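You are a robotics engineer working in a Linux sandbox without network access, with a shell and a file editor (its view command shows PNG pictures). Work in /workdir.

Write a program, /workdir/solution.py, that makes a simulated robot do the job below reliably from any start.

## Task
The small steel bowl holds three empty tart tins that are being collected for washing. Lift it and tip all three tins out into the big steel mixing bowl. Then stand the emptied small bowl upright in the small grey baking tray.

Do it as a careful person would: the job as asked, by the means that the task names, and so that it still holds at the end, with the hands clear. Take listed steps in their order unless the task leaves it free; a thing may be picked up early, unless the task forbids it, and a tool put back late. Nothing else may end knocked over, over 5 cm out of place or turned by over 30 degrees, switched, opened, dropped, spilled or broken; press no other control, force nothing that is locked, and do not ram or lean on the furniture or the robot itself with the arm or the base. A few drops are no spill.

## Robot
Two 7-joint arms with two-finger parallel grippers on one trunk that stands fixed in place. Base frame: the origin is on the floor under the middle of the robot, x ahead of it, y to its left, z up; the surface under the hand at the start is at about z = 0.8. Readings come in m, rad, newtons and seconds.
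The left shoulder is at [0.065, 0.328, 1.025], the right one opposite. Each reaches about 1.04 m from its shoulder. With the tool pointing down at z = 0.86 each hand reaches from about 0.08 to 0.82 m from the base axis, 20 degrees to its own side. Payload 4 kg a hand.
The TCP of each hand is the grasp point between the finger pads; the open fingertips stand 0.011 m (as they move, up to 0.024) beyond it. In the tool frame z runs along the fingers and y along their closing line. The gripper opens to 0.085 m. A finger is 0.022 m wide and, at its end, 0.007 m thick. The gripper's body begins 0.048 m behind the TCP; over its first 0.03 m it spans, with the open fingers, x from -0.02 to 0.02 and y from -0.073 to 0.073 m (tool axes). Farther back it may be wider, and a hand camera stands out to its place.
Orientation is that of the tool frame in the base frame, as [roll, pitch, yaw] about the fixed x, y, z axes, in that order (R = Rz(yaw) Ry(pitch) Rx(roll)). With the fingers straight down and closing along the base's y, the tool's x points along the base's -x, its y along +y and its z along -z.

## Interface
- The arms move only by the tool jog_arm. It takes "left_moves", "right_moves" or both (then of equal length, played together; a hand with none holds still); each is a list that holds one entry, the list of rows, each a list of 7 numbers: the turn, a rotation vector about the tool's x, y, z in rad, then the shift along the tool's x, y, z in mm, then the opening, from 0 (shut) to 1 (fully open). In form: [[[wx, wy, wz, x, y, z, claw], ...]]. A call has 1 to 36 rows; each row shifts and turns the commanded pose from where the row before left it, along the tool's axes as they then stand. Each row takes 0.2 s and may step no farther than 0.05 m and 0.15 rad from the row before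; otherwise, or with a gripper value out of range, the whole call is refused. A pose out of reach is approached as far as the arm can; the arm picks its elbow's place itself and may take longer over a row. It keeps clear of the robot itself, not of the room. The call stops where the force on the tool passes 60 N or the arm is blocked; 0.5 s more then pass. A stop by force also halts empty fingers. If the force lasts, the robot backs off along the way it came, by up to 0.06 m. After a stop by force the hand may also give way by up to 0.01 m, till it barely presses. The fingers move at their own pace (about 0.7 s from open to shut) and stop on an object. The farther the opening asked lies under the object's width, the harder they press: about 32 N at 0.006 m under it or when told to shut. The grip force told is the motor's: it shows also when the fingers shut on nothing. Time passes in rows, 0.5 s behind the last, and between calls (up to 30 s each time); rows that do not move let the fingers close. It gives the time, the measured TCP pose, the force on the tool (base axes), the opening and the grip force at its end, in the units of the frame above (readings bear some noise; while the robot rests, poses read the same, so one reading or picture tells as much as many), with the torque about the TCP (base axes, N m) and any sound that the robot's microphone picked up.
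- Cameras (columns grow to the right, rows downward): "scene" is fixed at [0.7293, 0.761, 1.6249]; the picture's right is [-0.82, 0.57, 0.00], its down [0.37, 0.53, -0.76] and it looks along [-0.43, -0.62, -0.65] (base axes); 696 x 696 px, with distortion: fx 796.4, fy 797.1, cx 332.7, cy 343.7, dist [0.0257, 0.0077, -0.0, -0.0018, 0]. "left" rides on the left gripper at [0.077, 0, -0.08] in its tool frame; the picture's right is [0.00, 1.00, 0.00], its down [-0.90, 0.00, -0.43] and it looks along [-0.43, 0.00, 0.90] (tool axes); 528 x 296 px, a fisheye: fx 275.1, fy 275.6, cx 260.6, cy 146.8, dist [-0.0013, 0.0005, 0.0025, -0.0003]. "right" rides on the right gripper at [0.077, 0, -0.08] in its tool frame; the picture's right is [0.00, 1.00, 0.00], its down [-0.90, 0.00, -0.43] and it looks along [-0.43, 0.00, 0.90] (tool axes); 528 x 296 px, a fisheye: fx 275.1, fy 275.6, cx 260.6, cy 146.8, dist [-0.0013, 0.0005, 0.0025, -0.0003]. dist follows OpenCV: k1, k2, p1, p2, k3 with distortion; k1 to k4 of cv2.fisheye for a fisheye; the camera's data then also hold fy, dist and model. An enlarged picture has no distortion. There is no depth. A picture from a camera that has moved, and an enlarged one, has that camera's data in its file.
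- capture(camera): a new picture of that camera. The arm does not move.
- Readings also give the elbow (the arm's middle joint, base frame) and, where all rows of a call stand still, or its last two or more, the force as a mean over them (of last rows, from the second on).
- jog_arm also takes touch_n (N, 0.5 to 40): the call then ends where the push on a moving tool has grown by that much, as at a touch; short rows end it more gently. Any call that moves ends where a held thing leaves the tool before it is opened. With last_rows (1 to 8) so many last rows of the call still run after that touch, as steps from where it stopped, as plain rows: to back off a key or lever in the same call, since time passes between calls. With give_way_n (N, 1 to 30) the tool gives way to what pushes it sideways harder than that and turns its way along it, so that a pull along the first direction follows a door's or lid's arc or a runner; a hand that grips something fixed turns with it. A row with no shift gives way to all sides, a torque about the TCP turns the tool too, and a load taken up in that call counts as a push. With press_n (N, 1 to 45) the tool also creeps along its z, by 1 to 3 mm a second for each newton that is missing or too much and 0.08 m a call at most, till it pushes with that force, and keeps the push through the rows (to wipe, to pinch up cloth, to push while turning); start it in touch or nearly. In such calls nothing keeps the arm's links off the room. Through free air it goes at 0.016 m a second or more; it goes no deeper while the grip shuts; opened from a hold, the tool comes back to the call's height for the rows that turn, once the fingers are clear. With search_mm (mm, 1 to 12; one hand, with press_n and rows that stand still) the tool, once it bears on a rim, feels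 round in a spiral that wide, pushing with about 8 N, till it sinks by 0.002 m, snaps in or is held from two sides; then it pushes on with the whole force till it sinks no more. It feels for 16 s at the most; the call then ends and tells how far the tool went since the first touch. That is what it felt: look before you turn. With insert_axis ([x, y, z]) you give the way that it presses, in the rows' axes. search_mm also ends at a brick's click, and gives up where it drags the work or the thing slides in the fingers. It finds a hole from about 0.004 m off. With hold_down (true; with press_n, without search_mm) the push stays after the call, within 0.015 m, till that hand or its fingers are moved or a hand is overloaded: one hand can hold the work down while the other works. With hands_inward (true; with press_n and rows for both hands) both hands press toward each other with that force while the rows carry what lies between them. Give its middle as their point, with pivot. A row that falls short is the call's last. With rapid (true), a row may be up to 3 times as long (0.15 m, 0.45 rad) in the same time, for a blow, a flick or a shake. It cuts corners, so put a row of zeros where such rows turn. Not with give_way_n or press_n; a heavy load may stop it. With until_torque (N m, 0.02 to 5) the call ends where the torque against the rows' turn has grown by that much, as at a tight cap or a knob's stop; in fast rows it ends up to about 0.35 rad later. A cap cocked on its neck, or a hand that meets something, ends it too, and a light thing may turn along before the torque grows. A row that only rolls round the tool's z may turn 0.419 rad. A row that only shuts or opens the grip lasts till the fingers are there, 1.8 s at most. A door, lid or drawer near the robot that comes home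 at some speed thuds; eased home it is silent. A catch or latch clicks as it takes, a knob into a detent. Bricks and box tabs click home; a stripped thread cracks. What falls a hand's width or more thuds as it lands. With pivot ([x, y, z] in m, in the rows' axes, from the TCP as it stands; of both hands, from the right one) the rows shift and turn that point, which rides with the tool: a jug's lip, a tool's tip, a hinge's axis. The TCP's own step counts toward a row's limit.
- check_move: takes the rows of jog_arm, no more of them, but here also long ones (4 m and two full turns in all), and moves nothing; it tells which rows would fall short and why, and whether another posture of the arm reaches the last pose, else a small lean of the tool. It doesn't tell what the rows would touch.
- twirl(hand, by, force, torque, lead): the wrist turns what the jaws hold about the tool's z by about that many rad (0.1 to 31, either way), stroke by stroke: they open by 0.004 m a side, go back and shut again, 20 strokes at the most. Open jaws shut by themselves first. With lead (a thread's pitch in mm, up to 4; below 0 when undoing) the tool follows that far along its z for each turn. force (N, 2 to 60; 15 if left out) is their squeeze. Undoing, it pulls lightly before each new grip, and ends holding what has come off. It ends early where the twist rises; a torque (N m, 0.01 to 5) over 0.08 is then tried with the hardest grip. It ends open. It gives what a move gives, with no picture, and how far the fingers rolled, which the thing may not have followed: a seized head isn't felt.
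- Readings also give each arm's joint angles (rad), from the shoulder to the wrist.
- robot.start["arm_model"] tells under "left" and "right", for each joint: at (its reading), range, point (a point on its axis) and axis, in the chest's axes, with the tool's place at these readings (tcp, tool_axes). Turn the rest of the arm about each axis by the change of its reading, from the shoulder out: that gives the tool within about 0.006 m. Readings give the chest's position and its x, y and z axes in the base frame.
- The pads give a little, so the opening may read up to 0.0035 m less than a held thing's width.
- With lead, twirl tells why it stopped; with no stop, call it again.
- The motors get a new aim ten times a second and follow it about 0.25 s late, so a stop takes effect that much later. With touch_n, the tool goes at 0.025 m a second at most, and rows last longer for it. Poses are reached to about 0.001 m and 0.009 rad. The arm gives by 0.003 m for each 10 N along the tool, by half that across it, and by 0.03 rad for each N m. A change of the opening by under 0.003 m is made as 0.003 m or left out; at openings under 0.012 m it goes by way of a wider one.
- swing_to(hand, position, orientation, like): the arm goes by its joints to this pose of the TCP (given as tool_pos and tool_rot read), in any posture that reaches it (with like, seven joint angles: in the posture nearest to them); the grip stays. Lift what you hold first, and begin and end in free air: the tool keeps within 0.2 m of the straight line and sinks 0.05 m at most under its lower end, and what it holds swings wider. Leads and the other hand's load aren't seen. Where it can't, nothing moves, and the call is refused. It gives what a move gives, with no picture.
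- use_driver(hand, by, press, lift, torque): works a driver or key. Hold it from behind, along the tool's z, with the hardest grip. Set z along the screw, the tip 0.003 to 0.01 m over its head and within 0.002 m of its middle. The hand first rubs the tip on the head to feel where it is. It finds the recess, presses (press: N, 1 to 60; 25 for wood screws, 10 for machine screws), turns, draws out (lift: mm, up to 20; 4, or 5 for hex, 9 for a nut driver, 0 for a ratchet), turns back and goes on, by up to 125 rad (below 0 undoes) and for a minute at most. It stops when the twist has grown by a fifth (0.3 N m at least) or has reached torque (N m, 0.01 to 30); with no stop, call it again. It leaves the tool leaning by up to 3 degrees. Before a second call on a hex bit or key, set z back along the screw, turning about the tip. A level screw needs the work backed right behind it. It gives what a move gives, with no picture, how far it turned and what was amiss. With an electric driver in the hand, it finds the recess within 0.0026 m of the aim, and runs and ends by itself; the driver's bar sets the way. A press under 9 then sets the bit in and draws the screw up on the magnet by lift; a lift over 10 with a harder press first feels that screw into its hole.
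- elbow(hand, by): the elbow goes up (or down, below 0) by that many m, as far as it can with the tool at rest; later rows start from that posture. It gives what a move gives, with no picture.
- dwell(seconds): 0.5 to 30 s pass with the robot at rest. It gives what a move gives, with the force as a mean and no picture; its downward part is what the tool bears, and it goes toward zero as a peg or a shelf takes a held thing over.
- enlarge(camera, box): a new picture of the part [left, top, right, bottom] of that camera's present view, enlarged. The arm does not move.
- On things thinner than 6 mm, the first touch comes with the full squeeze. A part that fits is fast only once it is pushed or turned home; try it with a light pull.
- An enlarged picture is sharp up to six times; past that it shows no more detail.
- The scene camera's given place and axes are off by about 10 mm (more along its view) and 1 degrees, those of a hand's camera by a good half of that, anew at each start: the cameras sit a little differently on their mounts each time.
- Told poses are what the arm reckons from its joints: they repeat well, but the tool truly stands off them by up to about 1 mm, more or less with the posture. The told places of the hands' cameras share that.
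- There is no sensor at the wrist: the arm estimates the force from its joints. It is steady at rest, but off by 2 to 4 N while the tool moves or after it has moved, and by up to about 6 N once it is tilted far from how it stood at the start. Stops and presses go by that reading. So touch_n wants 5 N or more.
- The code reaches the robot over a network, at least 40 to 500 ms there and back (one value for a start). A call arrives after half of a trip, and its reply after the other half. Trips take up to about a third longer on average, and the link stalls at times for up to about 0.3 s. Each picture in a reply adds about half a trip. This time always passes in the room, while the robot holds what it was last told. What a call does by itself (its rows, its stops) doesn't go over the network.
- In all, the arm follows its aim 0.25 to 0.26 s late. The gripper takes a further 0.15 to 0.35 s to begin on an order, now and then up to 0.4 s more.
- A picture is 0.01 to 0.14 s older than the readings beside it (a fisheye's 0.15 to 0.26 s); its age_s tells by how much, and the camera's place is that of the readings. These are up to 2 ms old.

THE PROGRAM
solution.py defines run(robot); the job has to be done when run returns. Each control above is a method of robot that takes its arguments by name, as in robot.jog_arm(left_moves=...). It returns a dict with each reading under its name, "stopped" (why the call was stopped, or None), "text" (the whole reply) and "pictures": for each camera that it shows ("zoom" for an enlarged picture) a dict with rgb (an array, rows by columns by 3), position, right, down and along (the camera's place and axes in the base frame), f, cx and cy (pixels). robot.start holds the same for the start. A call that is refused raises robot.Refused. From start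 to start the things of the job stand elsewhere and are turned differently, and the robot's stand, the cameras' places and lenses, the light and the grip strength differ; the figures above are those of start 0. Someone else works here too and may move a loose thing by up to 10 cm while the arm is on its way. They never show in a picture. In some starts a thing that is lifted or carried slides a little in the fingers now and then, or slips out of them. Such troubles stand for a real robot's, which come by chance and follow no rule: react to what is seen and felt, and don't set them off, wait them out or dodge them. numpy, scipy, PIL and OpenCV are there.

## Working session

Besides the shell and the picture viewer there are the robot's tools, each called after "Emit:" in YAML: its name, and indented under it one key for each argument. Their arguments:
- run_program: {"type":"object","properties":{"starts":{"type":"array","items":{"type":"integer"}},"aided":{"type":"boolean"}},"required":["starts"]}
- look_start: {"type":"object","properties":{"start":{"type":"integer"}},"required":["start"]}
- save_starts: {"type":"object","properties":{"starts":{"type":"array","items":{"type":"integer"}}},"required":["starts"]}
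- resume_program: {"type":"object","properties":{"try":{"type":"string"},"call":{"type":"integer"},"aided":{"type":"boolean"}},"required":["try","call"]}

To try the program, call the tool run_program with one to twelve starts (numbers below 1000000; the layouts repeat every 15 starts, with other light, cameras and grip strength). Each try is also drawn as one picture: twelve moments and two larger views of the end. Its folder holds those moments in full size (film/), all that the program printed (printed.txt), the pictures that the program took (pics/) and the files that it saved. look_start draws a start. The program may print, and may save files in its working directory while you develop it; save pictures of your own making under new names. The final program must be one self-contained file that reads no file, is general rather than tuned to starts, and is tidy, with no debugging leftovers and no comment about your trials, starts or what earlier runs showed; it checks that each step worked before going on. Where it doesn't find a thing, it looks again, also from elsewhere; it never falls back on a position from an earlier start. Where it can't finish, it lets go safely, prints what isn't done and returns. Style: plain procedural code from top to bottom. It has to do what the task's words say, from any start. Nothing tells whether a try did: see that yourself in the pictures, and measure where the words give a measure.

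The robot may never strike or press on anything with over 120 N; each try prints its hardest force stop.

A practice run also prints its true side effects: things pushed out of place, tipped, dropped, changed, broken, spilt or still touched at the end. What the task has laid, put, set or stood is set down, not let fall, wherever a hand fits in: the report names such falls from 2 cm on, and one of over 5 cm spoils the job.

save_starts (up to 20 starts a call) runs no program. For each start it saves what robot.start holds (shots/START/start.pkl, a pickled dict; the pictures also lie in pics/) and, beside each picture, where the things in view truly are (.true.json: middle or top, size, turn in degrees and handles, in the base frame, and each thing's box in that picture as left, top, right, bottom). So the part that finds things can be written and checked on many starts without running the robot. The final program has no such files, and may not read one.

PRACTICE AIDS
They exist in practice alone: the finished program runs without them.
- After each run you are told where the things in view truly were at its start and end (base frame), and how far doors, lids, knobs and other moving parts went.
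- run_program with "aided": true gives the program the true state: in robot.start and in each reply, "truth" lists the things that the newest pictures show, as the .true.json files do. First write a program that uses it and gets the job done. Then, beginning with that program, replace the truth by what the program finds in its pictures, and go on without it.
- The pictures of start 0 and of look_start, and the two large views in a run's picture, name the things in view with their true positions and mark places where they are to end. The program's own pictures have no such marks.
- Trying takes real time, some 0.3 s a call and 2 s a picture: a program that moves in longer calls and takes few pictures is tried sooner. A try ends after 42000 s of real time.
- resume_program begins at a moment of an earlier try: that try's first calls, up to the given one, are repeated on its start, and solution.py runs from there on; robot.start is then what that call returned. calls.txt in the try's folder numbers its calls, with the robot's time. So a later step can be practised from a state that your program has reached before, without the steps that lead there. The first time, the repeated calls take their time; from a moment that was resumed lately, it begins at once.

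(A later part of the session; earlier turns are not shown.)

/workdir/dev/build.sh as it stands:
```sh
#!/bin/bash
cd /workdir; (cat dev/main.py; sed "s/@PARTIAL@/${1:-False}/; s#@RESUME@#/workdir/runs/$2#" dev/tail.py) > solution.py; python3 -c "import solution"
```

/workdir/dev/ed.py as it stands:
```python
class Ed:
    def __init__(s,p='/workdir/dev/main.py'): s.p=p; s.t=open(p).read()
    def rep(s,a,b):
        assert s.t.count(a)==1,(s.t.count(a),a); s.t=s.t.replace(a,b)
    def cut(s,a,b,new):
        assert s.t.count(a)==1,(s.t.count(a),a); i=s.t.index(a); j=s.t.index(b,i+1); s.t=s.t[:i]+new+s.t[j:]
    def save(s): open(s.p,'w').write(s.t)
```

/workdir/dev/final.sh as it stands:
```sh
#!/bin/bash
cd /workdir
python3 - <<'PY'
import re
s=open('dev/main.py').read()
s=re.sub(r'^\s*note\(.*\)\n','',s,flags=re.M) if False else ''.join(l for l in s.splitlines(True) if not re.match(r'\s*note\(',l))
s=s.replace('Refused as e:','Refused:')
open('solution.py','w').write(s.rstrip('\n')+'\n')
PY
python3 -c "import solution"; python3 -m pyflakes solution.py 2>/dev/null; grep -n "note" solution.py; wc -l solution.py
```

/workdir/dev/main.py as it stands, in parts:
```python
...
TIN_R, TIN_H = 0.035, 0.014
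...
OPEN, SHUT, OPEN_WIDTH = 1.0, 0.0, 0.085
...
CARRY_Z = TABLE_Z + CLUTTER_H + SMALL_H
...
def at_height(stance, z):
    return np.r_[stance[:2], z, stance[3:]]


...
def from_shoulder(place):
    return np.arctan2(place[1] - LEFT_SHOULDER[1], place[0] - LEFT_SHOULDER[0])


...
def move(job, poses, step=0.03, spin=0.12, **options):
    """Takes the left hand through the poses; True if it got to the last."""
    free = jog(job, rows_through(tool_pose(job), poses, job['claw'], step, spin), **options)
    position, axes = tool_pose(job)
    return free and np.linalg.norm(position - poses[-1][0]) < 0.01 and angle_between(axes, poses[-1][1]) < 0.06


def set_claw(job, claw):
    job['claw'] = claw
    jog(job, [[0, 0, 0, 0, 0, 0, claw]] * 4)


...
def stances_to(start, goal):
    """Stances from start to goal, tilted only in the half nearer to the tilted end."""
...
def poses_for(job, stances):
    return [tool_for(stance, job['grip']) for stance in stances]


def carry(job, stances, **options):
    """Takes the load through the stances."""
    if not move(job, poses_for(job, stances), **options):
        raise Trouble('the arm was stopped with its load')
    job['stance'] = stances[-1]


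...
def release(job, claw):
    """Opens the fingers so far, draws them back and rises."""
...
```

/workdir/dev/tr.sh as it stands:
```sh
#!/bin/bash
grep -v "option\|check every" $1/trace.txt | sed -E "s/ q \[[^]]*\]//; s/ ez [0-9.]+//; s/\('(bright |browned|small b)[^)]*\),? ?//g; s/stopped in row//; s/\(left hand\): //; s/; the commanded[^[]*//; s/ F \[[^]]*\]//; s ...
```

```bash
cd /workdir && dev/tr.sh runs/018_start151 | cut -c1-200 | sed -n '38,150p'
```

```text
    in tray -0.002 0.012
28 swing_to left t 220.9 p [0.43, 0.3519, 1.0948] w 0.0851 0.0  [([0.433, -0.221, 0.834], 0)]
29 c left [([0.433, -0.221, 0.834], 0), ('steel m', [0.391, 0.05, 0.845], 0), ]
    rim 0.035 0.986 [0.323 0.271 0.814]
30 swing_to left t 223.9 p [0.3407, 0.222, 1.1024] w 0.0851 0.1  [([0.433, -0.221, 0.834], 0)]
31 c left [([0.433, -0.221, 0.834], 0), ('steel m', [0.391, 0.05, 0.845], 0), ]
    rim 0.035 0.988 [0.322 0.27  0.816]
32 swing_to left t 232.3 p [0.3218, 0.2706, 0.9817] w 0.0851 0.1  [([0.433, -0.221, 0.834], 0)]
34 j 4 t 234.3 p [0.3218, 0.2705, 0.9818] w 0.0851 0.0  [([0.433, -0.221, 0.834], 0)]
35 j 16 t 241.5 p [0.322, 0.2704, 0.8222] w 0.0851 0.1  [([0.433, -0.221, 0.834], 0)]
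36 j 4 t 243.7 p [0.322, 0.2705, 0.8225] w 0.0704 22.8  [([0.433, -0.221, 0.834], 0)]
37 j 9 t 246.3 p [0.3215, 0.2698, 0.9991] w 0.0704 22.3  [([0.433, -0.221, 0.834], 0)]
38 j 25 t 252.3 p [0.4298, -0.2235, 0.891] w 0.0689 19.5  [([0.433, -0.221, 0.834], 0)]
39 j 7 t 254.4 p [0.4301, -0.2238, 0.8756] w 0.0689 19.8 STOP  6 the force on the tool changed by as much as was asked[([0.431, -0.223, 0.835], 0)]
40 j 4 t 256.5 p [0.4301, -0.2237, 0.8754] w 0.0763 0.1  [([0.43, -0.224, 0.835], 0)]
41 j 7 t 258.7 p [0.4304, -0.223, 0.9453] w 0.0763 0.0  [([0.431, -0.223, 0.905], 0)]
42 j 4 t 260.7 p [0.4293, -0.2226, 1.029] w 0.086 0.1  [([0.429, -0.223, 0.992], 0)]
    >> left hand out of reach, approached as far as the arm can: row 4 (row 4: joint 4 at its end (1 is at the shoulder); short by 0.021 m and 0.0 rad)
43 j 1 t 261.7 p [0.4294, -0.2226, 1.0304] w 0.086 0.0  [([0.429, -0.223, 0.993], 0)]
    >> left hand out of reach, approached as far as the arm can: row 1 (row 1: joint 4 at its end (1 is at the shoulder); short by 0.02 m and 0.0 rad)
44 swing_to left t 269.5 p [0.4291, 0.3521, 1.0949] w 0.086 0.0  [([0.418, 0.362, 1.062], 26)]
45 c left [([0.418, 0.362, 1.062], 26), ('steel m', [0.391, 0.05, 0.845], 0), ]
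    rim 0.035 0.738 [0.423 0.362 0.822]
46 swing_to left t 271.8 p [0.4533, 0.3187, 1.1018] w 0.086 0.1  [([0.448, 0.327, 1.067], 16)]
47 c left [([0.448, 0.327, 1.067], 16), ('steel m', [0.391, 0.05, 0.845], 0), ]
    rim 0.035 0.006 [0.418 0.34  0.818]
48 swing_to left t 275.4 p [0.3561, 0.0749, 1.0941] w 0.086 0.2  [([0.355, 0.09, 1.061], 26)]
49 c left [([0.355, 0.091, 1.061], 26), ('steel m', [0.391, 0.05, 0.845], 0), ]
    rim 0.035 0.768 [0.382 0.178 0.822]
50 swing_to left t 277.7 p [0.3862, 0.126, 1.1022] w 0.086 0.1  [([0.385, 0.135, 1.067], 15)]
51 c left [([0.385, 0.135, 1.067], 16), ('steel m', [0.391, 0.05, 0.845], 0), ]
    rim 0.035 0.755 [0.382 0.179 0.822]
52 swing_to left t 291.7 p [0.3808, 0.2621, 0.9595] w 0.086 0.0  [([0.382, 0.244, 0.928], 30)]
54 j 4 t 293.6 p [0.3809, 0.2621, 0.9596] w 0.086 0.1  [([0.382, 0.244, 0.928], 30)]
55 j 16 t 298.8 p [0.3815, 0.2134, 0.8738] w 0.0871 0.1 STOP  11 the force on the tool changed by as much as was asked[([0.382, 0.198, 0.842], 24)]
56 j 7 t 301.0 p [0.3804, 0.2632, 0.9592] w 0.0851 0.1  [([0.382, 0.205, 0.839], 16)]
57 j 4 t 302.8 p [0.3802, 0.2636, 1.0494] w 0.0851 0.1  [([0.382, 0.205, 0.839], 16)]
58 swing_to left t 316.3 p [0.4294, 0.3515, 1.0944] w 0.0851 0.1  [([0.382, 0.205, 0.839], 16)]
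59 c left [([0.382, 0.205, 0.839], 16), ('steel m', [0.391, 0.05, 0.845], 0), ]
    rim 0.035 0.84 [0.383 0.204 0.806]
60 swing_to left t 319.7 p [0.3917, 0.1517, 1.1024] w 0.0851 0.0  [([0.382, 0.205, 0.839], 16)]
61 c left [([0.382, 0.205, 0.839], 16), ('steel m', [0.391, 0.05, 0.845], 0), ]
    rim 0.035 0.93 [0.383 0.205 0.818]
62 swing_to left t 333.9 p [0.3814, 0.2886, 0.9595] w 0.0851 0.1  [([0.382, 0.205, 0.839], 16)]
64 j 4 t 335.9 p [0.3814, 0.2886, 0.9595] w 0.0851 0.1  [([0.382, 0.205, 0.839], 16)]
65 j 16 t 341.1 p [0.3817, 0.2374, 0.8712] w 0.0851 0.2 STOP  11 the force on the tool changed by as much as was asked[([0.382, 0.203, 0.839], 16)]
66 j 7 t 343.3 p [0.3817, 0.2892, 0.9597] w 0.0851 0.0  [([0.382, 0.203, 0.839], 16)]
67 j 4 t 345.1 p [0.3807, 0.2893, 1.0506] w 0.0851 0.1  [([0.382, 0.203, 0.839], 16)]
68 swing_to left t 358.9 p [0.4295, 0.3512, 1.0942] w 0.0851 0.0  [([0.382, 0.203, 0.839], 16)]
69 c left [([0.382, 0.203, 0.839], 16), ('steel m', [0.391, 0.05, 0.845], 0), ]
    rim 0.035 0.756 [0.382 0.215 0.822]
70 swing_to left t 362.1 p [0.3919, 0.1633, 1.1026] w 0.0851 0.0  [([0.382, 0.203, 0.839], 16)]
71 c left [([0.382, 0.203, 0.839], 16), ('steel m', [0.391, 0.05, 0.845], 0), ]
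    rim 0.035 0.92 [0.384 0.203 0.82 ]
72 swing_to left t 364.4 p [0.3568, 0.0749, 1.0943] w 0.0851 0.1  [([0.382, 0.203, 0.839], 16)]
73 c left [([0.382, 0.203, 0.839], 16), ('steel m', [0.391, 0.05, 0.845], 0), ]
    rim 0.035 0.801 [0.385 0.214 0.806]
74 swing_to left t 367.0 p [0.3949, 0.1625, 1.1025] w 0.0851 0.0  [([0.382, 0.203, 0.839], 16)]
75 c left [([0.382, 0.203, 0.839], 16), ('steel m', [0.391, 0.05, 0.845], 0), ]
    rim 0.035 0.926 [0.383 0.203 0.82 ]
76 swing_to left t 381.3 p [0.3825, 0.2873, 0.9596] w 0.0851 0.1  [([0.382, 0.203, 0.839], 16)]
78 j 4 t 383.2 p [0.3825, 0.2872, 0.9596] w 0.0851 0.0  [([0.382, 0.203, 0.839], 16)]
79 j 17 t 388.5 p [0.3825, 0.2354, 0.8711] w 0.0851 0.4 STOP  12 the force on the tool changed by as much as was asked[([0.382, 0.202, 0.839], 15)]
80 j 7 t 390.7 p [0.3823, 0.2875, 0.9596] w 0.0851 0.0  [([0.383, 0.202, 0.839], 15)]
81 j 4 t 392.5 p [0.3821, 0.2878, 1.0501] w 0.0851 0.0  [([0.383, 0.202, 0.839], 15)]
82 swing_to left t 406.2 p [0.4297, 0.3521, 1.0952] w 0.0851 0.1  [([0.383, 0.202, 0.839], 15)]
83 c left [([0.383, 0.202, 0.839], 15), ('steel m', [0.391, 0.05, 0.845], 0), ]
    rim 0.035 0.757 [0.379 0.212 0.822]
84 swing_to left t 409.5 p [0.3883, 0.161, 1.1024] w 0.0851 0.0  [([0.383, 0.202, 0.839], 15)]
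85 c left [([0.383, 0.202, 0.839], 15), ('steel m', [0.391, 0.05, 0.845], 0), ]
    rim 0.035 0.945 [0.384 0.202 0.818]
86 swing_to left t 423.9 p [0.3846, 0.2862, 0.9595] w 0.0851 0.0  [([0.383, 0.202, 0.839], 15)]
88 j 4 t 425.8 p [0.3846, 0.286, 0.9594] w 0.0851 0.0  [([0.383, 0.202, 0.839], 15)]
89 j 17 t 431.2 p [0.3841, 0.2336, 0.8709] w 0.0851 0.2 STOP  12 the force on the tool changed by as much as was asked[([0.383, 0.2, 0.839], 15)]
90 j 7 t 433.4 p [0.3842, 0.2869, 0.9593] w 0.0851 0.0  [([0.384, 0.2, 0.839], 15)]
91 j 4 t 435.0 p [0.3839, 0.2872, 1.0504] w 0.0851 0.1  [([0.384, 0.2, 0.839], 15)]
92 swing_to left t 448.8 p [0.4294, 0.352, 1.0942] w 0.0851 0.2  [([0.384, 0.2, 0.839], 15)]
93 c left [([0.384, 0.2, 0.839], 15), ('steel m', [0.391, 0.05, 0.845], 0), ]
    rim 0.035 0.796 [0.38  0.213 0.822]
94 swing_to left t 452.1 p [0.3898, 0.1602, 1.1024] w 0.0851 0.0  [([0.384, 0.2, 0.839], 15)]
95 c left [([0.384, 0.2, 0.839], 15), ('steel m', [0.391, 0.05, 0.845], 0), ]
    rim 0.035 0.929 [0.386 0.2   0.818]
96 swing_to left t 454.4 p [0.3565, 0.0754, 1.0951] w 0.0851 0.2  [([0.384, 0.2, 0.839], 15)]
97 c left [([0.384, 0.2, 0.839], 15), ('steel m', [0.391, 0.05, 0.845], 0), ]
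    rim 0.035 0.805 [0.386 0.209 0.808]
98 swing_to left t 456.9 p [0.3953, 0.1576, 1.1024] w 0.0851 0.1  [([0.384, 0.2, 0.839], 15)]
99 c left [([0.384, 0.2, 0.839], 15), ('steel m', [0.391, 0.05, 0.845], 0), ]
    rim 0.035 0.911 [0.385 0.2   0.816]
100 swing_to left t 471.1 p [0.3853, 0.2841, 0.9595] w 0.0851 0.1  [([0.384, 0.2, 0.839], 15)]
102 j 4 t 473.0 p [0.3853, 0.2841, 0.9595] w 0.0851 0.1  [([0.384, 0.2, 0.839], 15)]
103 j 17 t 478.4 p [0.3852, 0.2319, 0.8711] w 0.0851 0.9 STOP  12 the force on the tool changed by as much as was asked[([0.384, 0.199, 0.839], 15)]
104 j 7 t 480.6 p [0.3854, 0.2853, 0.9596] w 0.0851 0.1  [([0.386, 0.199, 0.839], 15)]
```

View /workdir/runs/018_start151/film.png

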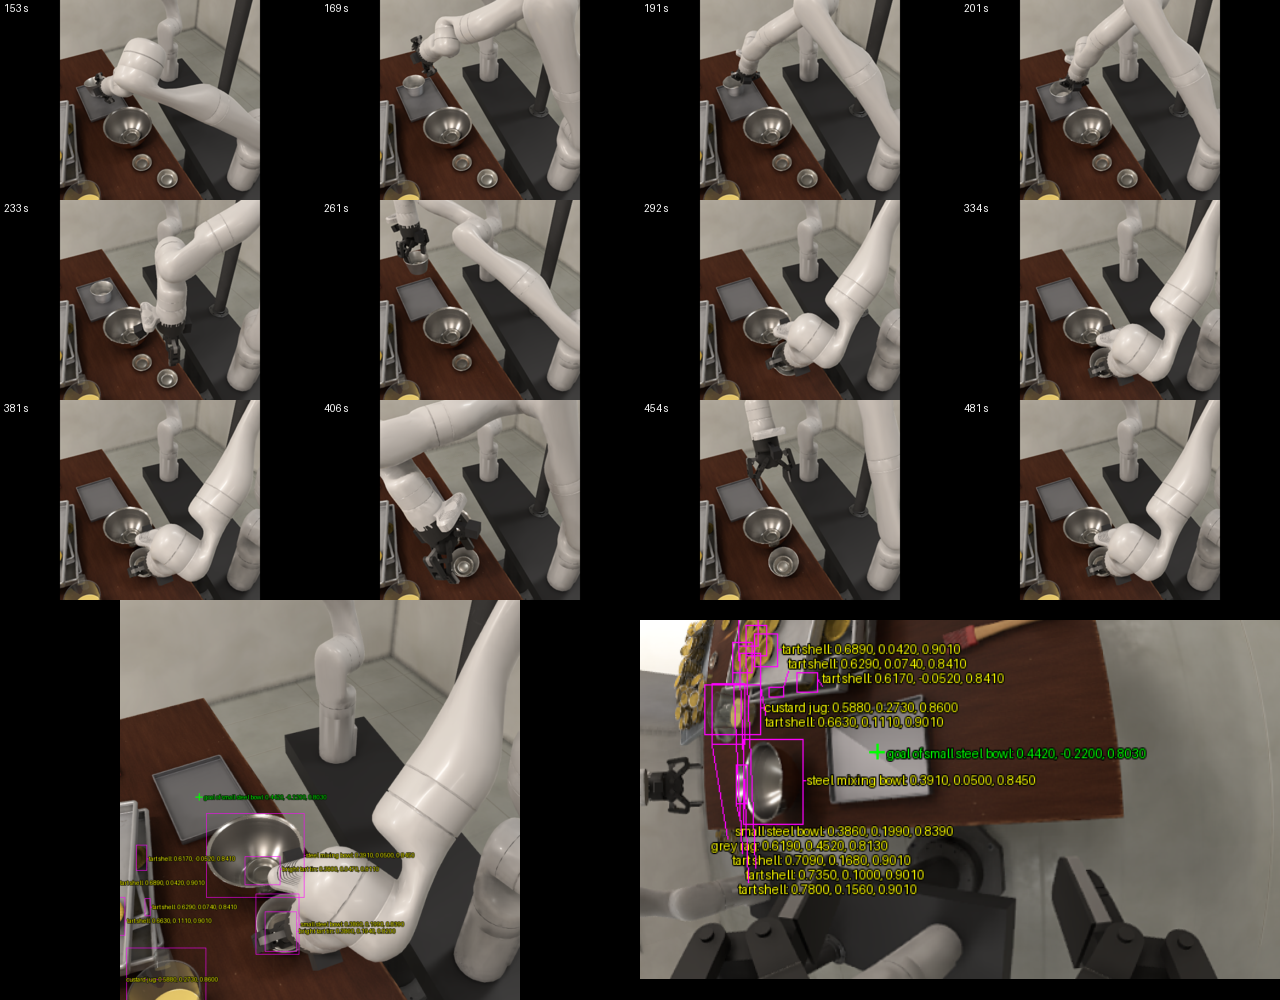

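```bash
cd /workdir && python3 - <<'PY'
import sys; sys.path.insert(0,'dev')
from ed import Ed
e=Ed()
e.rep('''    inside = np.r_[job['small bowl'] - [0, 0, 0.005], from_shoulder(job['small bowl']), 0]
''','''    mouth = np.r_[job['small bowl'] + [0, 0, TIN_H], from_shoulder(job['small bowl']), 0]
''')
e.rep('''            carry(job, stances_to(job['stance'], at_height(inside, CARRY_Z)) + [at_height(inside, inside[2] + 0.03)])
            move(job, poses_for(job, [inside]), step=0.004, touch_n=6)
            release(job, min((job['now']['left_gripper_width'] + 0.008) / OPEN_WIDTH, OPEN))
''','''            carry(job, stances_to(job['stance'], at_height(mouth, CARRY_Z)))
            move(job, poses_for(job, [mouth]), step=0.01, touch_n=6)
            release(job)
''')
e.rep("        release(job, job['grip']['claw'])\n\n\ndef attempt","        release(job)\n\n\ndef attempt")
e.rep("    release(job, job['grip']['claw'])\n","    release(job)\n")
e.rep('''def release(job, claw):
    """Opens the fingers so far, draws them back and rises."""
    job['holding'] = False
    set_claw(job, claw)
''','''def release(job):
    """Opens the fingers, draws them back and rises."""
    job['holding'] = False
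    set_claw(job, job['grip']['claw'])
''')
e.save()
PY
dev/build.sh False 015_start151
```

```text
(no output)
```

Emit:
resume_program:
  try: "015_start151"
  call: 65
  aided: true

```text
start 151: the program ran to its end; ended at 476 s after 118 calls; force stops 0; side effects: none; picture: runs/019_start151/film.png
truly, at the start (base frame, m): small steel bowl middle [0.297, 0.277, 0.83], turned -54.0 degrees; steel mixing bowl middle [0.384, 0.067, 0.845], turned 98.0 degrees; bright tart tin middle [0.297, 0.277, 0.819], turned -52.0 degrees; small baking tray top [0.442, -0.22, 0.803], turned 96.0 degrees; small baking tray middle [0.442, -0.22, 0.808], turned 96.0 degrees; tart shell middle [0.617, -0.052, 0.841], turned 33.0 degrees; tart shell middle [0.646, -0.119, 0.841], turned 62.0 degrees; custard jug middle [0.588, 0.273, 0.86], turned -94.0 degrees; tart shell middle [0.694, -0.171, 0.871], turned -22.0 degrees; tart shell middle [0.663, 0.111, 0.901], turned -27.0 degrees
truly, at the end (base frame, m): small steel bowl middle [0.433, -0.219, 0.834], turned 86.0 degrees; steel mixing bowl middle [0.391, 0.05, 0.845], turned 99.0 degrees; bright tart tin middle [0.357, 0.026, 0.824], turned 174.0 degrees; browned tart tin middle [0.39, 0.043, 0.815], turned -132.0 degrees; bright tart tin middle [0.395, 0.052, 0.821], turned -43.0 degrees; small baking tray top [0.442, -0.22, 0.803], turned 96.0 degrees; small baking tray middle [0.442, -0.22, 0.808], turned 96.0 degrees; tart shell middle [0.617, -0.052, 0.841], turned 33.0 degrees; tart shell middle [0.653, -0.11, 0.871], turned -162.0 degrees; tart shell middle [0.629, 0.074, 0.841], turned 149.0 degrees; tart shell middle [0.663, 0.111, 0.901], turned -27.0 degrees; tart shell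 middle [0.689, 0.042, 0.901], turned 160.0 degrees; tart shell middle [0.646, -0.119, 0.841], turned 62.0 degrees
The load slipped in the fingers; it is picked up again.
Done
```

```bash
cd /workdir && dev/tr.sh runs/019_start151 | cut -c1-150 | sed -n '38,105p'; cp dev/main.py dev/main_v5.py; dev/final.sh
```

```text
    in tray 0.004 0.01
28 swing_to left t 221.1 p [0.4299, 0.3522, 1.0944] w 0.0851 0.0  [([0.434, -0.214, 0.834], 0)]
29 c left [([0.434, -0.214, 0.834], 0), ('steel m', [0.391, 0.05, 0.845], 0), ]
    rim 0.035 0.988 [0.323 0.271 0.814]
30 swing_to left t 224.0 p [0.3406, 0.2218, 1.1024] w 0.0851 0.2  [([0.434, -0.214, 0.834], 0)]
31 c left [([0.434, -0.214, 0.834], 0), ('steel m', [0.391, 0.05, 0.845], 0), ]
    rim 0.035 0.988 [0.322 0.27  0.816]
32 swing_to left t 232.5 p [0.322, 0.2696, 0.9816] w 0.0851 0.0  [([0.434, -0.214, 0.834], 0)]
34 j 4 t 234.4 p [0.322, 0.2696, 0.9816] w 0.0851 0.1  [([0.434, -0.214, 0.834], 0)]
35 j 16 t 241.6 p [0.3223, 0.2699, 0.8221] w 0.0851 0.0  [([0.434, -0.214, 0.834], 0)]
36 j 4 t 243.8 p [0.3222, 0.2698, 0.8225] w 0.0704 22.8  [([0.434, -0.214, 0.834], 0)]
37 j 9 t 246.4 p [0.3216, 0.2699, 0.9984] w 0.0704 22.4  [([0.434, -0.214, 0.834], 0)]
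38 j 21 t 251.5 p [0.4304, -0.218, 0.9979] w 0.0695 20.5  [([0.434, -0.214, 0.834], 0)]
39 j 12 t 256.9 p [0.4317, -0.2166, 0.8827] w 0.0695 20.6  [([0.434, -0.214, 0.834], 0)]
40 j 4 t 258.9 p [0.4317, -0.2166, 0.8829] w 0.0851 0.1  [([0.434, -0.214, 0.834], 0)]
41 j 8 t 261.3 p [0.4316, -0.2167, 0.9538] w 0.0851 0.1  [([0.434, -0.214, 0.834], 0)]
42 j 4 t 266.5 p [0.4313, -0.2161, 1.0476] w 0.0851 0.1  [([0.434, -0.214, 0.834], 0)]
43 swing_to left t 274.4 p [0.43, 0.3518, 1.0944] w 0.0851 0.1  [([0.434, -0.214, 0.834], 0)]
44 c left [([0.434, -0.214, 0.834], 0), ('steel m', [0.391, 0.05, 0.845], 0), ]
    rim 0.035 0.482 [0.562 0.392 0.822]
45 swing_to left t 278.3 p [0.3565, 0.0743, 1.0947] w 0.0851 0.1  [([0.434, -0.214, 0.834], 0)]
46 c left [([0.434, -0.214, 0.834], 0), ('steel m', [0.391, 0.05, 0.845], 0), ]
    rim 0.035 0.836 [0.383 0.182 0.81 ]
47 swing_to left t 280.6 p [0.3885, 0.1289, 1.1024] w 0.0851 0.0  [([0.434, -0.214, 0.834], 0)]
48 c left [([0.434, -0.214, 0.834], 0), ('steel m', [0.391, 0.05, 0.845], 0), ]
    rim 0.035 0.935 [0.383 0.18  0.812]
49 swing_to left t 294.6 p [0.3819, 0.2636, 0.9597] w 0.0851 0.1  [([0.434, -0.214, 0.834], 0)]
51 j 4 t 296.5 p [0.3819, 0.2636, 0.9597] w 0.0851 0.1  [([0.434, -0.214, 0.834], 0)]
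52 j 16 t 303.7 p [0.3823, 0.1848, 0.8201] w 0.0851 0.0  [([0.434, -0.214, 0.834], 0)]
53 j 4 t 305.9 p [0.3823, 0.1849, 0.8205] w 0.0704 22.8  [([0.434, -0.214, 0.834], 0)]
54 j 9 t 308.6 p [0.3822, 0.1841, 0.9984] w 0.0704 22.6  [([0.434, -0.214, 0.834], 0)]
55 j 28 t 315.1 p [0.4316, -0.2183, 0.9979] w 0.0704 23.2  [([0.434, -0.214, 0.834], 0)]
56 j 12 t 320.5 p [0.4321, -0.2161, 0.883] w 0.07 21.5  [([0.434, -0.214, 0.834], 0)]
57 j 4 t 322.7 p [0.4317, -0.2162, 0.8833] w 0.0851 0.1  [([0.434, -0.214, 0.834], 0)]
58 j 7 t 324.9 p [0.4315, -0.2166, 0.9533] w 0.0851 0.1  [([0.434, -0.214, 0.834], 0)]
59 j 4 t 327.0 p [0.432, -0.2162, 1.0321] w 0.0847 0.0  [([0.434, -0.214, 0.834], 0)]
    >> left hand out of reach, approached as far as the arm can: row 4 (row 4: joint 7 at its end (1 is at the shoulder); short by 0.018 m and 0.0 rad
60 j 1 t 328.2 p [0.4316, -0.2157, 1.0348] w 0.0851 0.1  [([0.434, -0.214, 0.834], 0)]
    >> left hand out of reach, approached as far as the arm can: row 1 (row 1: joint 7 at its end (1 is at the shoulder); short by 0.015 m and 0.0 rad
61 swing_to left t 344.8 p [0.4296, 0.3518, 1.0945] w 0.0851 0.0  [([0.434, -0.214, 0.834], 0)]
62 c left [([0.434, -0.214, 0.834], 0), ('steel m', [0.391, 0.05, 0.845], 0), ]
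    rim 0.035 0.546 [0.123 0.342 0.822]
63 swing_to left t 348.9 p [0.1618, 0.3067, 1.1022] w 0.0847 0.0  [([0.434, -0.214, 0.834], 0)]
64 c left [([0.434, -0.214, 0.834], 0), ('steel m', [0.391, 0.05, 0.845], 0), ]
    rim 0.035 0.168 [0.121 0.342 0.812]
65 swing_to left t 354.4 p [0.357, 0.075, 1.0944] w 0.0851 0.1  [([0.434, -0.214, 0.834], 0)]
66 c left [([0.434, -0.214, 0.834], 0), ('steel m', [0.391, 0.05, 0.845], 0), ]
    rim 0.035 0.482 [0.115 0.299 0.816]
67 swing_to left t 358.8 p [0.2458, -0.068, 1.095] w 0.0851 0.1  [([0.434, -0.214, 0.834], 0)]
68 c left [([0.434, -0.214, 0.834], 0), ('steel m', [0.391, 0.05, 0.845], 0), ]
    rim 0.035 0.401 [0.232 0.167 0.822]
69 swing_to left t 366.5 p [0.3435, -0.2154, 1.0946] w 0.0851 0.0  [([0.434, -0.214, 0.834], 0)]
70 c left [([0.434, -0.214, 0.834], 0), ('steel m', [0.391, 0.05, 0.845], 0), ]
    rim 0.035 0.5 [ 0.245 -0.179  0.822]
71 swing_to left t 371.7 p [0.2077, -0.142, 1.1025] w 0.0851 0.1  [([0.434, -0.214, 0.834], 0)]
72 c left [([0.434, -0.214, 0.834], 0), ('steel m', [0.391, 0.05, 0.845], 0), ]
    rim 0.035 0.269 [ 0.259 -0.187  0.818]
73 c scene [([0.434, -0.214, 0.834], 0), ('steel m', [0.391, 0.05, 0.845], 0), ]
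    rim 0.05 0.871 [ 0.424 -0.211  0.865]
74 c right [([0.434, -0.214, 0.834], 0), ('steel m', [0.391, 0.05, 0.845], 0), ]
    rim 0.05 0.778 [ 0.428 -0.207  0.863]
75 swing_to left t 378.4 p [0.3999, -0.1084, 1.0941] w 0.0851 0.1  [([0.434, -0.214, 0.834], 0)]
76 c left [([0.434, -0.214, 0.834], 0), ('steel m', [0.391, 0.05, 0.845], 0), ]
    rim 0.05 0.907 [ 0.431 -0.217  0.855]
    chosen 0.0
78 j 7 t 381.7 p [0.3732, -0.1721, 0.9236] w 0.0431 0.0  [([0.434, -0.214, 0.834], 0)]
79 c left [([0.434, -0.214, 0.834], 0), ('steel m', [0.391, 0.05, 0.845], 0), ]
    rim 0.05 0.866 [ 0.438 -0.215  0.855]
952 solution.py
```

Emit:
run_program:
  starts: [216,217,218,219,220,221,222,223,224]

```text
start 216: the program ran to its end; ended at 77 s after 34 calls; force stops 0; side effects: none; picture: runs/020_start216/film.png
truly, at the start (base frame, m): small steel bowl middle [0.357, 0.439, 0.83], turned -89.0 degrees; steel mixing bowl middle [0.393, -0.013, 0.845], turned 58.0 degrees; bright tart tin middle [0.357, 0.439, 0.819], turned -88.0 degrees; small baking tray top [0.428, -0.295, 0.803], turned 92.0 degrees; custard jug middle [0.609, 0.186, 0.86], turned -98.0 degrees; tart shell middle [0.615, -0.14, 0.841], turned 28.0 degrees; small baking tray middle [0.428, -0.295, 0.808], turned 92.0 degrees; tart shell middle [0.673, 0.019, 0.901], turned -31.0 degrees; tart shell middle [0.694, -0.051, 0.901], turned 156.0 degrees; tart shell middle [0.636, -0.015, 0.841], turned 145.0 degrees; tart shell middle [0.639, -0.209, 0.841], turned 58.0 degrees; tart shell middle [0.722, 0.073, 0.901], turned -53.0 degrees; grey rag middle [0.654, 0.362, 0.813], its own corners [[0.686, 0.349, 0.801], [0.677, 0.43, 0.816], [0.642, 0.45, 0.817], [0.597, 0.286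, 0.801]], 35% lying open
truly, at the end (base frame, m): small steel bowl middle [0.425, -0.296, 0.834], turned 48.0 degrees; steel mixing bowl middle [0.393, -0.014, 0.845], turned 58.0 degrees; bright tart tin middle [0.404, -0.003, 0.831], turned -115.0 degrees; browned tart tin middle [0.373, -0.034, 0.826], turned 162.0 degrees; bright tart tin middle [0.391, -0.017, 0.811], turned 132.0 degrees; small baking tray top [0.428, -0.295, 0.803], turned 92.0 degrees; small baking tray middle [0.428, -0.295, 0.808], turned 92.0 degrees; tart shell middle [0.615, -0.14, 0.841], turned 28.0 degrees; tart shell middle [0.636, -0.015, 0.841], turned 145.0 degrees; tart shell middle [0.673, 0.019, 0.901], turned -31.0 degrees; tart shell middle [0.694, -0.051, 0.901], turned 156.0 degrees; tart shell middle [0.647, -0.201, 0.871], turned -166.0 degrees
Done: the tins are tipped into the mixing bowl and the small bowl stands in the tray.

start 217: the program ran to its end; ended at 83 s after 34 calls; force stops 0; side effects: none; picture: runs/020_start217/film.png
truly, at the start (base frame, m): small steel bowl middle [0.279, 0.363, 0.83], turned 70.0 degrees; steel mixing bowl middle [0.335, -0.02, 0.845], turned 164.0 degrees; bright tart tin middle [0.279, 0.363, 0.819], turned 72.0 degrees; small baking tray top [0.3, -0.359, 0.803], turned 83.0 degrees; tart shell middle [0.587, -0.084, 0.901], turned -39.0 degrees; tart shell middle [0.598, -0.157, 0.901], turned 148.0 degrees; tart shell middle [0.506, -0.233, 0.841], turned 20.0 degrees; tart shell middle [0.546, -0.113, 0.841], turned 137.0 degrees; custard jug middle [0.548, 0.09, 0.86], turned -107.0 degrees; tart shell middle [0.654, -0.11, 0.901], turned -99.0 degrees; tart shell middle [0.644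, -0.038, 0.901], turned -61.0 degrees; tart shell middle [0.665, -0.183, 0.901], turned 176.0 degrees; tart shell middle [0.6, -0.063, 0.841], turned 88.0 degrees; tart shell middle [0.556, -0.366, 0.871], turned -35.0 degrees; small baking tray middle [0.3, -0.359, 0.808], turned 83.0 degrees
truly, at the end (base frame, m): small steel bowl middle [0.3, -0.358, 0.834], turned -152.0 degrees; steel mixing bowl middle [0.335, -0.02, 0.845], turned 164.0 degrees; bright tart tin middle [0.349, -0.01, 0.831], turned -41.0 degrees; browned tart tin middle [0.306, -0.026, 0.826], turned -23.0 degrees; bright tart tin middle [0.334, -0.022, 0.811], turned -64.0 degrees; small baking tray top [0.3, -0.359, 0.803], turned 83.0 degrees; pastry brush middle [0.443, -0.648, 0.806], turned 87.0 degrees; tart shell middle [0.587, -0.084, 0.901], turned -39.0 degrees; tart shell middle [0.546, -0.113, 0.841], turned 137.0 degrees; tart shell middle [0.506, -0.233, 0.841], turned 20.0 degrees; small baking tray middle [0.3, -0.359, 0.808], turned 83.0 degrees; tart shell middle [0.598, -0.157, 0.901], turned 148.0 degrees; custard jug middle [0.548, 0.09, 0.86], turned -107.0 degrees; oil cup middle [0.529, -0.728, 0.835], turned 83.0 degrees; tart shell middle [0.556, -0.366, 0.871], turned -35.0 degrees; tart shell middle [0.53, -0.298, 0.871], turned -175.0 degrees
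Done: the tins are tipped into the mixing bowl and the small bowl stands in the tray.

start 218: the program ran to its end; ended at 72 s after 37 calls; force stops 0; side effects: none; picture: runs/020_start218/film.png
truly, at the start (base frame, m): small steel bowl middle [0.238, 0.43, 0.83], turned -68.0 degrees; steel mixing bowl middle [0.356, 0.269, 0.845], turned 99.0 degrees; bright tart tin middle [0.238, 0.43, 0.819], turned -66.0 degrees; small baking tray top [0.409, -0.225, 0.803], turned 96.0 degrees; tart shell middle [0.628, 0.107, 0.901], turned -27.0 degrees; grey rag middle [0.584, 0.447, 0.813], its own corners [[0.617, 0.436, 0.801], [0.602, 0.517, 0.816], [0.565, 0.533, 0.817], [0.533, 0.367, 0.801]], 35% lying open; custard jug middle [0.553, 0.268, 0.86], turned -94.0 degrees; tart shell middle [0.655, 0.038, 0.901], turned 161.0 degrees; tart shell middle [0.595, 0.07, 0.841], turned 149.0 degrees; tart shell middle [0.583, -0.057, 0.841], turned 33.0 degrees; tart shell middle [0.674, 0.164, 0.901], turned -48.0 degrees; tart shell middle [0.7, 0.096, 0.901], turned -87.0 degrees; tart shell middle [0.637, 0.13, 0.841], turned 101.0 degrees; tart shell middle [0.612, -0.123, 0.841], turned 62.0 degrees; tart shell middle [0.727, 0.027, 0.901], turned -171.0 degrees
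truly, at the end (base frame, m): small steel bowl middle [0.407, -0.222, 0.834], turned 60.0 degrees; steel mixing bowl middle [0.356, 0.269, 0.845], turned 99.0 degrees; bright tart tin middle [0.365, 0.281, 0.832], turned -125.0 degrees; browned tart tin middle [0.343, 0.246, 0.825], turned 136.0 degrees; bright tart tin middle [0.352, 0.267, 0.811], turned 151.0 degrees; small baking tray top [0.409, -0.225, 0.803], turned 96.0 degrees; custard jug middle [0.553, 0.268, 0.86], turned -94.0 degrees; tart shell middle [0.628, 0.107, 0.901], turned -27.0 degrees; tart shell middle [0.595, 0.07, 0.841], turned 149.0 degrees; tart shell middle [0.674, 0.164, 0.901], turned -48.0 degrees; tart shell middle [0.655, 0.038, 0.901], turned 161.0 degrees; tart shell middle [0.7, 0.096, 0.901], turned -87.0 degrees; tart shell middle [0.583, -0.057, 0.841], turned 33.0 degrees; tart shell middle [0.746, 0.152, 0.901], turned 92.0 degrees; tart shell middle [0.727, 0.027, 0.901], turned -171.0 degrees; tart shell middle [0.62, -0.115, 0.871], turned -162.0 degrees
Done: the tins are tipped into the mixing bowl and the small bowl stands in the tray.

start 219: the program ran to its end; ended at 76 s after 37 calls; force stops 0; side effects: none; picture: runs/020_start219/film.png
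truly, at the start (base frame, m): small steel bowl middle [0.265, 0.26, 0.83], turned 53.0 degrees; steel mixing bowl middle [0.371, 0.044, 0.845], turned 90.0 degrees; bright tart tin middle [0.265, 0.26, 0.811], turned 53.0 degrees; browned tart tin middle [0.265, 0.26, 0.815], turned 53.0 degrees; bright tart tin middle [0.265, 0.26, 0.819], turned 54.0 degrees; small baking tray top [0.343, -0.336, 0.803], turned 88.0 degrees; custard jug middle [0.551, 0.133, 0.86], turned -102.0 degrees; tart shell middle [0.604, -0.037, 0.901], turned -34.0 degrees; tart shell middle [0.657, 0.013, 0.901], turned -56.0 degrees; tart shell middle [0.537, -0.193, 0.841], turned 25.0 degrees; tart shell middle [0.622, -0.109, 0.901], turned 153.0 degrees
truly, at the end (base frame, m): small steel bowl middle [0.342, -0.34, 0.834], turned -153.0 degrees; steel mixing bowl middle [0.371, 0.044, 0.845], turned 90.0 degrees; bright tart tin middle [0.361, 0.035, 0.818], turned -22.0 degrees; browned tart tin middle [0.395, 0.079, 0.833], turned -34.0 degrees; bright tart tin middle [0.367, 0.03, 0.811], turned 34.0 degrees; small baking tray top [0.343, -0.336, 0.803], turned 88.0 degrees; tart shell middle [0.604, -0.037, 0.901], turned -34.0 degrees; tart shell middle [0.566, -0.069, 0.841], turned 142.0 degrees; tart shell middle [0.537, -0.193, 0.841], turned 25.0 degrees; tart shell middle [0.622, -0.109, 0.901], turned 153.0 degrees; custard jug middle [0.551, 0.133, 0.86], turned -102.0 degrees; tart shell middle [0.616, -0.015, 0.841], turned 93.0 degrees; tart shell middle [0.657, 0.013, 0.901], turned -56.0 degrees; tart shell middle [0.566, -0.255, 0.871], turned -170.0 degrees; pastry brush middle [0.51, -0.611, 0.806], turned 92.0 degrees; tart shell middle [0.674, -0.057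, 0.901], turned -94.0 degrees
Done: the tins are tipped into the mixing bowl and the small bowl stands in the tray.

start 220: the program ran to its end; ended at 81 s after 38 calls; force stops 0; side effects: none; picture: runs/020_start220/film.png
truly, at the start (base frame, m): small steel bowl middle [0.358, 0.469, 0.83], turned 104.0 degrees; steel mixing bowl middle [0.289, 0.215, 0.845], turned 71.0 degrees; bright tart tin middle [0.358, 0.469, 0.819], turned 105.0 degrees; small baking tray top [0.365, -0.241, 0.803], turned 97.0 degrees; tart shell middle [0.581, 0.093, 0.901], turned -26.0 degrees; tart shell middle [0.609, 0.024, 0.901], turned 161.0 degrees; tart shell middle [0.548, 0.055, 0.841], turned 150.0 degrees; tart shell middle [0.537, -0.071, 0.841], turned 33.0 degrees; grey rag middle [0.533, 0.432, 0.813], its own corners [[0.566, 0.422, 0.801], [0.55, 0.503, 0.816], [0.513, 0.519, 0.817], [0.483, 0.352, 0.801]], 35% lying open; tart shell middle [0.626, 0.15, 0.901], turned -48.0 degrees; tart shell middle [0.653, 0.083, 0.901], turned -86.0 degrees; custard jug middle [0.504, 0.253, 0.86], turned -93.0 degrees; tart shell middle [0.589, 0.116, 0.841], turned 101.0 degrees; tart shell middle [0.68, 0.014, 0.901], turned -171.0 degrees; tart shell middle [0.698, 0.139, 0.901], turned 92.0 degrees; tart shell middle [0.616, -0.189, 0.871], turned -22.0 degrees
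truly, at the end (base frame, m): small steel bowl middle [0.353, -0.252, 0.834], turned -131.0 degrees; steel mixing bowl middle [0.289, 0.215, 0.845], turned 71.0 degrees; bright tart tin middle [0.289, 0.21, 0.816], turned -77.0 degrees; browned tart tin middle [0.302, 0.258, 0.837], turned -10.0 degrees; small baking tray top [0.365, -0.241, 0.803], turned 97.0 degrees; tart shell middle [0.581, 0.093, 0.901], turned -26.0 degrees; custard jug middle [0.504, 0.253, 0.86], turned -93.0 degrees; tart shell middle [0.548, 0.055, 0.841], turned 150.0 degrees; tart shell middle [0.609, 0.024, 0.901], turned 161.0 degrees; tart shell middle [0.626, 0.15, 0.901], turned -48.0 degrees; tart shell middle [0.589, 0.116, 0.841], turned 101.0 degrees; tart shell middle [0.537, -0.071, 0.841], turned 33.0 degrees; tart shell middle [0.653, 0.083, 0.901], turned -86.0 degrees; tart shell middle [0.575, -0.129, 0.871], turned -161.0 degrees; tart shell middle [0.68, 0.014, 0.901], turned -171.0 degrees; tart shell middle [0.698, 0.139, 0.901], turned 92.0 degrees
Done: the tins are tipped into the mixing bowl and the small bowl stands in the tray.

start 221: the program ran to its end; ended at 77 s after 35 calls; force stops 0; side effects: none; picture: runs/020_start221/film.png
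truly, at the start (base frame, m): small steel bowl middle [0.324, 0.31, 0.83], turned 175.0 degrees; steel mixing bowl middle [0.329, 0.053, 0.845], turned 142.0 degrees; bright tart tin middle [0.324, 0.31, 0.819], turned 177.0 degrees; small baking tray top [0.347, -0.312, 0.803], turned 86.0 degrees; tart shell middle [0.619, -0.022, 0.901], turned -36.0 degrees; tart shell middle [0.634, -0.094, 0.901], turned 151.0 degrees; tart shell middle [0.547, -0.175, 0.841], turned 23.0 degrees; tart shell middle [0.58, -0.053, 0.841], turned 140.0 degrees; custard jug middle [0.572, 0.15, 0.86], turned -104.0 degrees; tart shell middle [0.565, -0.246, 0.841], turned 53.0 degrees; tart shell middle [0.688, -0.045, 0.901], turned -96.0 degrees; tart shell middle [0.674, 0.027, 0.901], turned -58.0 degrees; small baking tray middle [0.347, -0.312, 0.808], turned 86.0 degrees; tart shell middle [0.631, -0.001, 0.841], turned 91.0 degrees; tart shell middle [0.703, -0.117, 0.901], turned 179.0 degrees; tart shell middle [0.603, -0.306, 0.871], turned -32.0 degrees
truly, at the end (base frame, m): small steel bowl middle [0.342, -0.328, 0.834], turned -41.0 degrees; steel mixing bowl middle [0.329, 0.053, 0.845], turned 142.0 degrees; bright tart tin middle [0.348, 0.083, 0.834], turned 174.0 degrees; browned tart tin middle [0.347, 0.091, 0.832], turned 168.0 degrees; bright tart tin middle [0.32, 0.037, 0.813], turned 24.0 degrees; small baking tray top [0.347, -0.312, 0.803], turned 86.0 degrees; tart shell middle [0.619, -0.022, 0.901], turned -36.0 degrees; tart shell middle [0.547, -0.175, 0.841], turned 23.0 degrees; tart shell middle [0.58, -0.053, 0.841], turned 140.0 degrees; tart shell middle [0.634, -0.094, 0.901], turned 151.0 degrees; small baking tray middle [0.347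, -0.312, 0.808], turned 86.0 degrees; tart shell middle [0.574, -0.239, 0.871], turned -172.0 degrees; pastry brush middle [0.505, -0.592, 0.806], turned 90.0 degrees; custard jug middle [0.572, 0.15, 0.86], turned -104.0 degrees; tart shell middle [0.565, -0.246, 0.841], turned 53.0 degrees; tart shell middle [0.631, -0.001, 0.841], turned 91.0 degrees
Done: the tins are tipped into the mixing bowl and the small bowl stands in the tray.

start 222: the program ran to its end; ended at 79 s after 35 calls; force stops 0; side effects: none; picture: runs/020_start222/film.png
truly, at the start (base frame, m): small steel bowl middle [0.296, 0.386, 0.83], turned -92.0 degrees; steel mixing bowl middle [0.362, 0.085, 0.845], turned 97.0 degrees; bright tart tin middle [0.296, 0.386, 0.819], turned -90.0 degrees; small baking tray top [0.417, -0.244, 0.803], turned 93.0 degrees; tart shell middle [0.675, 0.008, 0.901], turned 158.0 degrees; tart shell middle [0.599, -0.084, 0.841], turned 30.0 degrees; tart shell middle [0.652, 0.078, 0.901], turned -29.0 degrees; tart shell middle [0.616, 0.042, 0.841], turned 147.0 degrees; tart shell middle [0.625, -0.152, 0.841], turned 60.0 degrees; tart shell middle [0.723, 0.064, 0.901], turned -89.0 degrees; tart shell middle [0.67, -0.206, 0.871], turned -25.0 degrees; tart shell middle [0.746, -0.007, 0.901], turned -174.0 degrees; custard jug middle [0.583, 0.242, 0.86], turned -97.0 degrees; tart shell middle [0.7, 0.132, 0.901], turned -51.0 degrees; small baking tray middle [0.417, -0.244, 0.808], turned 93.0 degrees; tart shell middle [0.661, 0.1, 0.841], turned 98.0 degrees
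truly, at the end (base frame, m): small steel bowl middle [0.406, -0.256, 0.834], turned 22.0 degrees; steel mixing bowl middle [0.362, 0.085, 0.845], turned 97.0 degrees; bright tart tin middle [0.363, 0.082, 0.837], turned -150.0 degrees; browned tart tin middle [0.358, 0.055, 0.826], turned -168.0 degrees; bright tart tin middle [0.36, 0.082, 0.811], turned 150.0 degrees; small baking tray top [0.417, -0.244, 0.803], turned 93.0 degrees; tart shell middle [0.599, -0.084, 0.841], turned 30.0 degrees; small baking tray middle [0.417, -0.244, 0.808], turned 93.0 degrees; tart shell middle [0.652, 0.078, 0.901], turned -29.0 degrees; tart shell middle [0.616, 0.042, 0.841], turned 147.0 degrees; tart shell middle [0.675, 0.008, 0.901], turned 158.0 degrees; tart shell middle [0.633, -0.143, 0.871], turned -164.0 degrees; tart shell middle [0.625, -0.152, 0.841], turned 60.0 degrees; tart shell middle [0.661, 0.1, 0.841], turned 98.0 degrees; custard jug middle [0.583, 0.242, 0.86], turned -97.0 degrees; tart shell middle [0.7, 0.132, 0.901], turned -51.0 degrees
Done: the tins are tipped into the mixing bowl and the small bowl stands in the tray.

start 223: the program ran to its end; ended at 77 s after 34 calls; force stops 0; side effects: none; picture: runs/020_start223/film.png
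truly, at the start (base frame, m): small steel bowl middle [0.246, 0.442, 0.83], turned -66.0 degrees; steel mixing bowl middle [0.292, 0.06, 0.845], turned -139.0 degrees; browned tart tin middle [0.246, 0.442, 0.815], turned -66.0 degrees; bright tart tin middle [0.246, 0.442, 0.819], turned -65.0 degrees; small baking tray top [0.344, -0.288, 0.803], turned 90.0 degrees; tart shell middle [0.596, 0.019, 0.901], turned -33.0 degrees; tart shell middle [0.616, -0.052, 0.901], turned 155.0 degrees; tart shell middle [0.534, -0.139, 0.841], turned 27.0 degrees; tart shell middle [0.559, -0.014, 0.841], turned 143.0 degrees; tart shell middle [0.557, -0.208, 0.841], turned 57.0 degrees; tart shell middle [0.666, 0.001, 0.901], turned -92.0 degrees; tart shell middle [0.647, 0.071, 0.901], turned -54.0 degrees; tart shell middle [0.686, -0.071, 0.901], turned -177.0 degrees; small baking tray middle [0.344, -0.288, 0.808], turned 90.0 degrees; tart shell middle [0.599, -0.265, 0.871], turned -28.0 degrees; tart shell middle [0.607, 0.041, 0.841], turned 95.0 degrees
truly, at the end (base frame, m): small steel bowl middle [0.345, -0.29, 0.834], turned 52.0 degrees; steel mixing bowl middle [0.292, 0.06, 0.845], turned -139.0 degrees; bright tart tin middle [0.288, 0.056, 0.815], turned -172.0 degrees; browned tart tin middle [0.322, 0.093, 0.837], turned 150.0 degrees; small baking tray top [0.344, -0.288, 0.803], turned 90.0 degrees; tart shell middle [0.534, -0.139, 0.841], turned 27.0 degrees; small baking tray middle [0.344, -0.288, 0.808], turned 90.0 degrees; tart shell middle [0.596, 0.019, 0.901], turned -33.0 degrees; tart shell middle [0.559, -0.014, 0.841], turned 143.0 degrees; tart shell middle [0.616, -0.052, 0.901], turned 155.0 degrees; tart shell middle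 [0.565, -0.2, 0.871], turned -168.0 degrees; pastry brush middle [0.519, -0.558, 0.806], turned 94.0 degrees; tart shell middle [0.557, -0.208, 0.841], turned 57.0 degrees; custard jug middle [0.538, 0.187, 0.86], turned -100.0 degrees; tart shell middle [0.607, 0.041, 0.841], turned 95.0 degrees; oil cup middle [0.614, -0.628, 0.835], turned 90.0 degrees
Done: the tins are tipped into the mixing bowl and the small bowl stands in the tray.

start 224: the program ran to its end; ended at 84 s after 38 calls; force stops 0; side effects: none; picture: runs/020_start224/film.png
truly, at the start (base frame, m): small steel bowl middle [0.25, 0.432, 0.83], turned -167.0 degrees; steel mixing bowl middle [0.321, 0.144, 0.845], turned 88.0 degrees; bright tart tin middle [0.25, 0.432, 0.819], turned -166.0 degrees; small baking tray top [0.416, -0.227, 0.803], turned 97.0 degrees; tart shell middle [0.66, 0.039, 0.901], turned 161.0 degrees; tart shell middle [0.588, -0.057, 0.841], turned 33.0 degrees; tart shell middle [0.632, 0.107, 0.901], turned -26.0 degrees; tart shell middle [0.619, -0.123, 0.841], turned 63.0 degrees; tart shell middle [0.599, 0.07, 0.841], turned 150.0 degrees; custard jug middle [0.555, 0.268, 0.86], turned -93.0 degrees; grey rag middle [0.584, 0.447, 0.813], its own corners [[0.617, 0.437, 0.801], [0.601, 0.517, 0.816], [0.564, 0.533, 0.817], [0.534, 0.367, 0.801]], 35% lying open; tart shell middle [0.667, -0.175, 0.871], turned -22.0 degrees; tart shell middle [0.731, 0.028, 0.901], turned -171.0 degrees; tart shell middle [0.704, 0.097, 0.901], turned -86.0 degrees; small baking tray middle [0.416, -0.227, 0.808], turned 97.0 degrees; tart shell middle [0.677, 0.165, 0.901], turned -48.0 degrees
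truly, at the end (base frame, m): small steel bowl middle [0.416, -0.228, 0.834], turned -30.0 degrees; steel mixing bowl middle [0.321, 0.144, 0.845], turned 88.0 degrees; bright tart tin middle [0.31, 0.161, 0.824], turned -70.0 degrees; browned tart tin middle [0.306, 0.165, 0.83], turned -49.0 degrees; bright tart tin middle [0.318, 0.14, 0.811], turned -139.0 degrees; small baking tray top [0.416, -0.227, 0.803], turned 97.0 degrees; tart shell middle [0.632, 0.107, 0.901], turned -26.0 degrees; tart shell middle [0.599, 0.07, 0.841], turned 150.0 degrees; tart shell middle [0.588, -0.057, 0.841], turned 33.0 degrees; tart shell middle [0.66, 0.039, 0.901], turned 161.0 degrees; small baking tray middle [0.416, -0.227, 0.808], turned 97.0 degrees; custard jug middle [0.555, 0.268, 0.86], turned -93.0 degrees; tart shell middle [0.626, -0.114, 0.871], turned -161.0 degrees; tart shell middle [0.64, 0.13, 0.841], turned 101.0 degrees; tart shell middle [0.619, -0.123, 0.841], turned 63.0 degrees; tart shell middle [0.677, 0.165, 0.901], turned -48.0 degrees
Done: the tins are tipped into the mixing bowl and the small bowl stands in the tray.
```

```bash
cd /workdir && ls runs/020_start220/film runs/020_start220/pics | head -40; python3 - <<'PY'
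from PIL import Image
import glob
ims=[]
for s in (220,223):
    p=sorted(glob.glob(f'runs/020_start{s}/pics/*left.png'))
    for q in p[-3:][::2]:
        ims.append(Image.open(q).resize((792,444),Image.LANCZOS))
W=Image.new('RGB',(1584,888))
for i,m in enumerate(ims): W.paste(m,((i%2)*792,(i//2)*444))
W.save('dev/v.png')
PY
```

```text
runs/020_start220/film:
00_0s.png
01_7s.png
02_10s.png
03_16s.png
04_24s.png
05_32s.png
06_44s.png
07_51s.png
08_57s.png
09_63s.png
10_80s.png
11_81s.png

runs/020_start220/pics:
000_left.json
000_left.png
000_right.json
000_right.png
000_scene.json
000_scene.png
003_scene.json
003_scene.png
004_right.json
004_right.png
005_scene.json
005_scene.png
006_right.json
006_right.png
008_left.json
008_left.png
012_left.json
012_left.png
014_left.json
014_left.png
021_left.json
021_left.png
024_left.json
024_left.png
030_left.json
```

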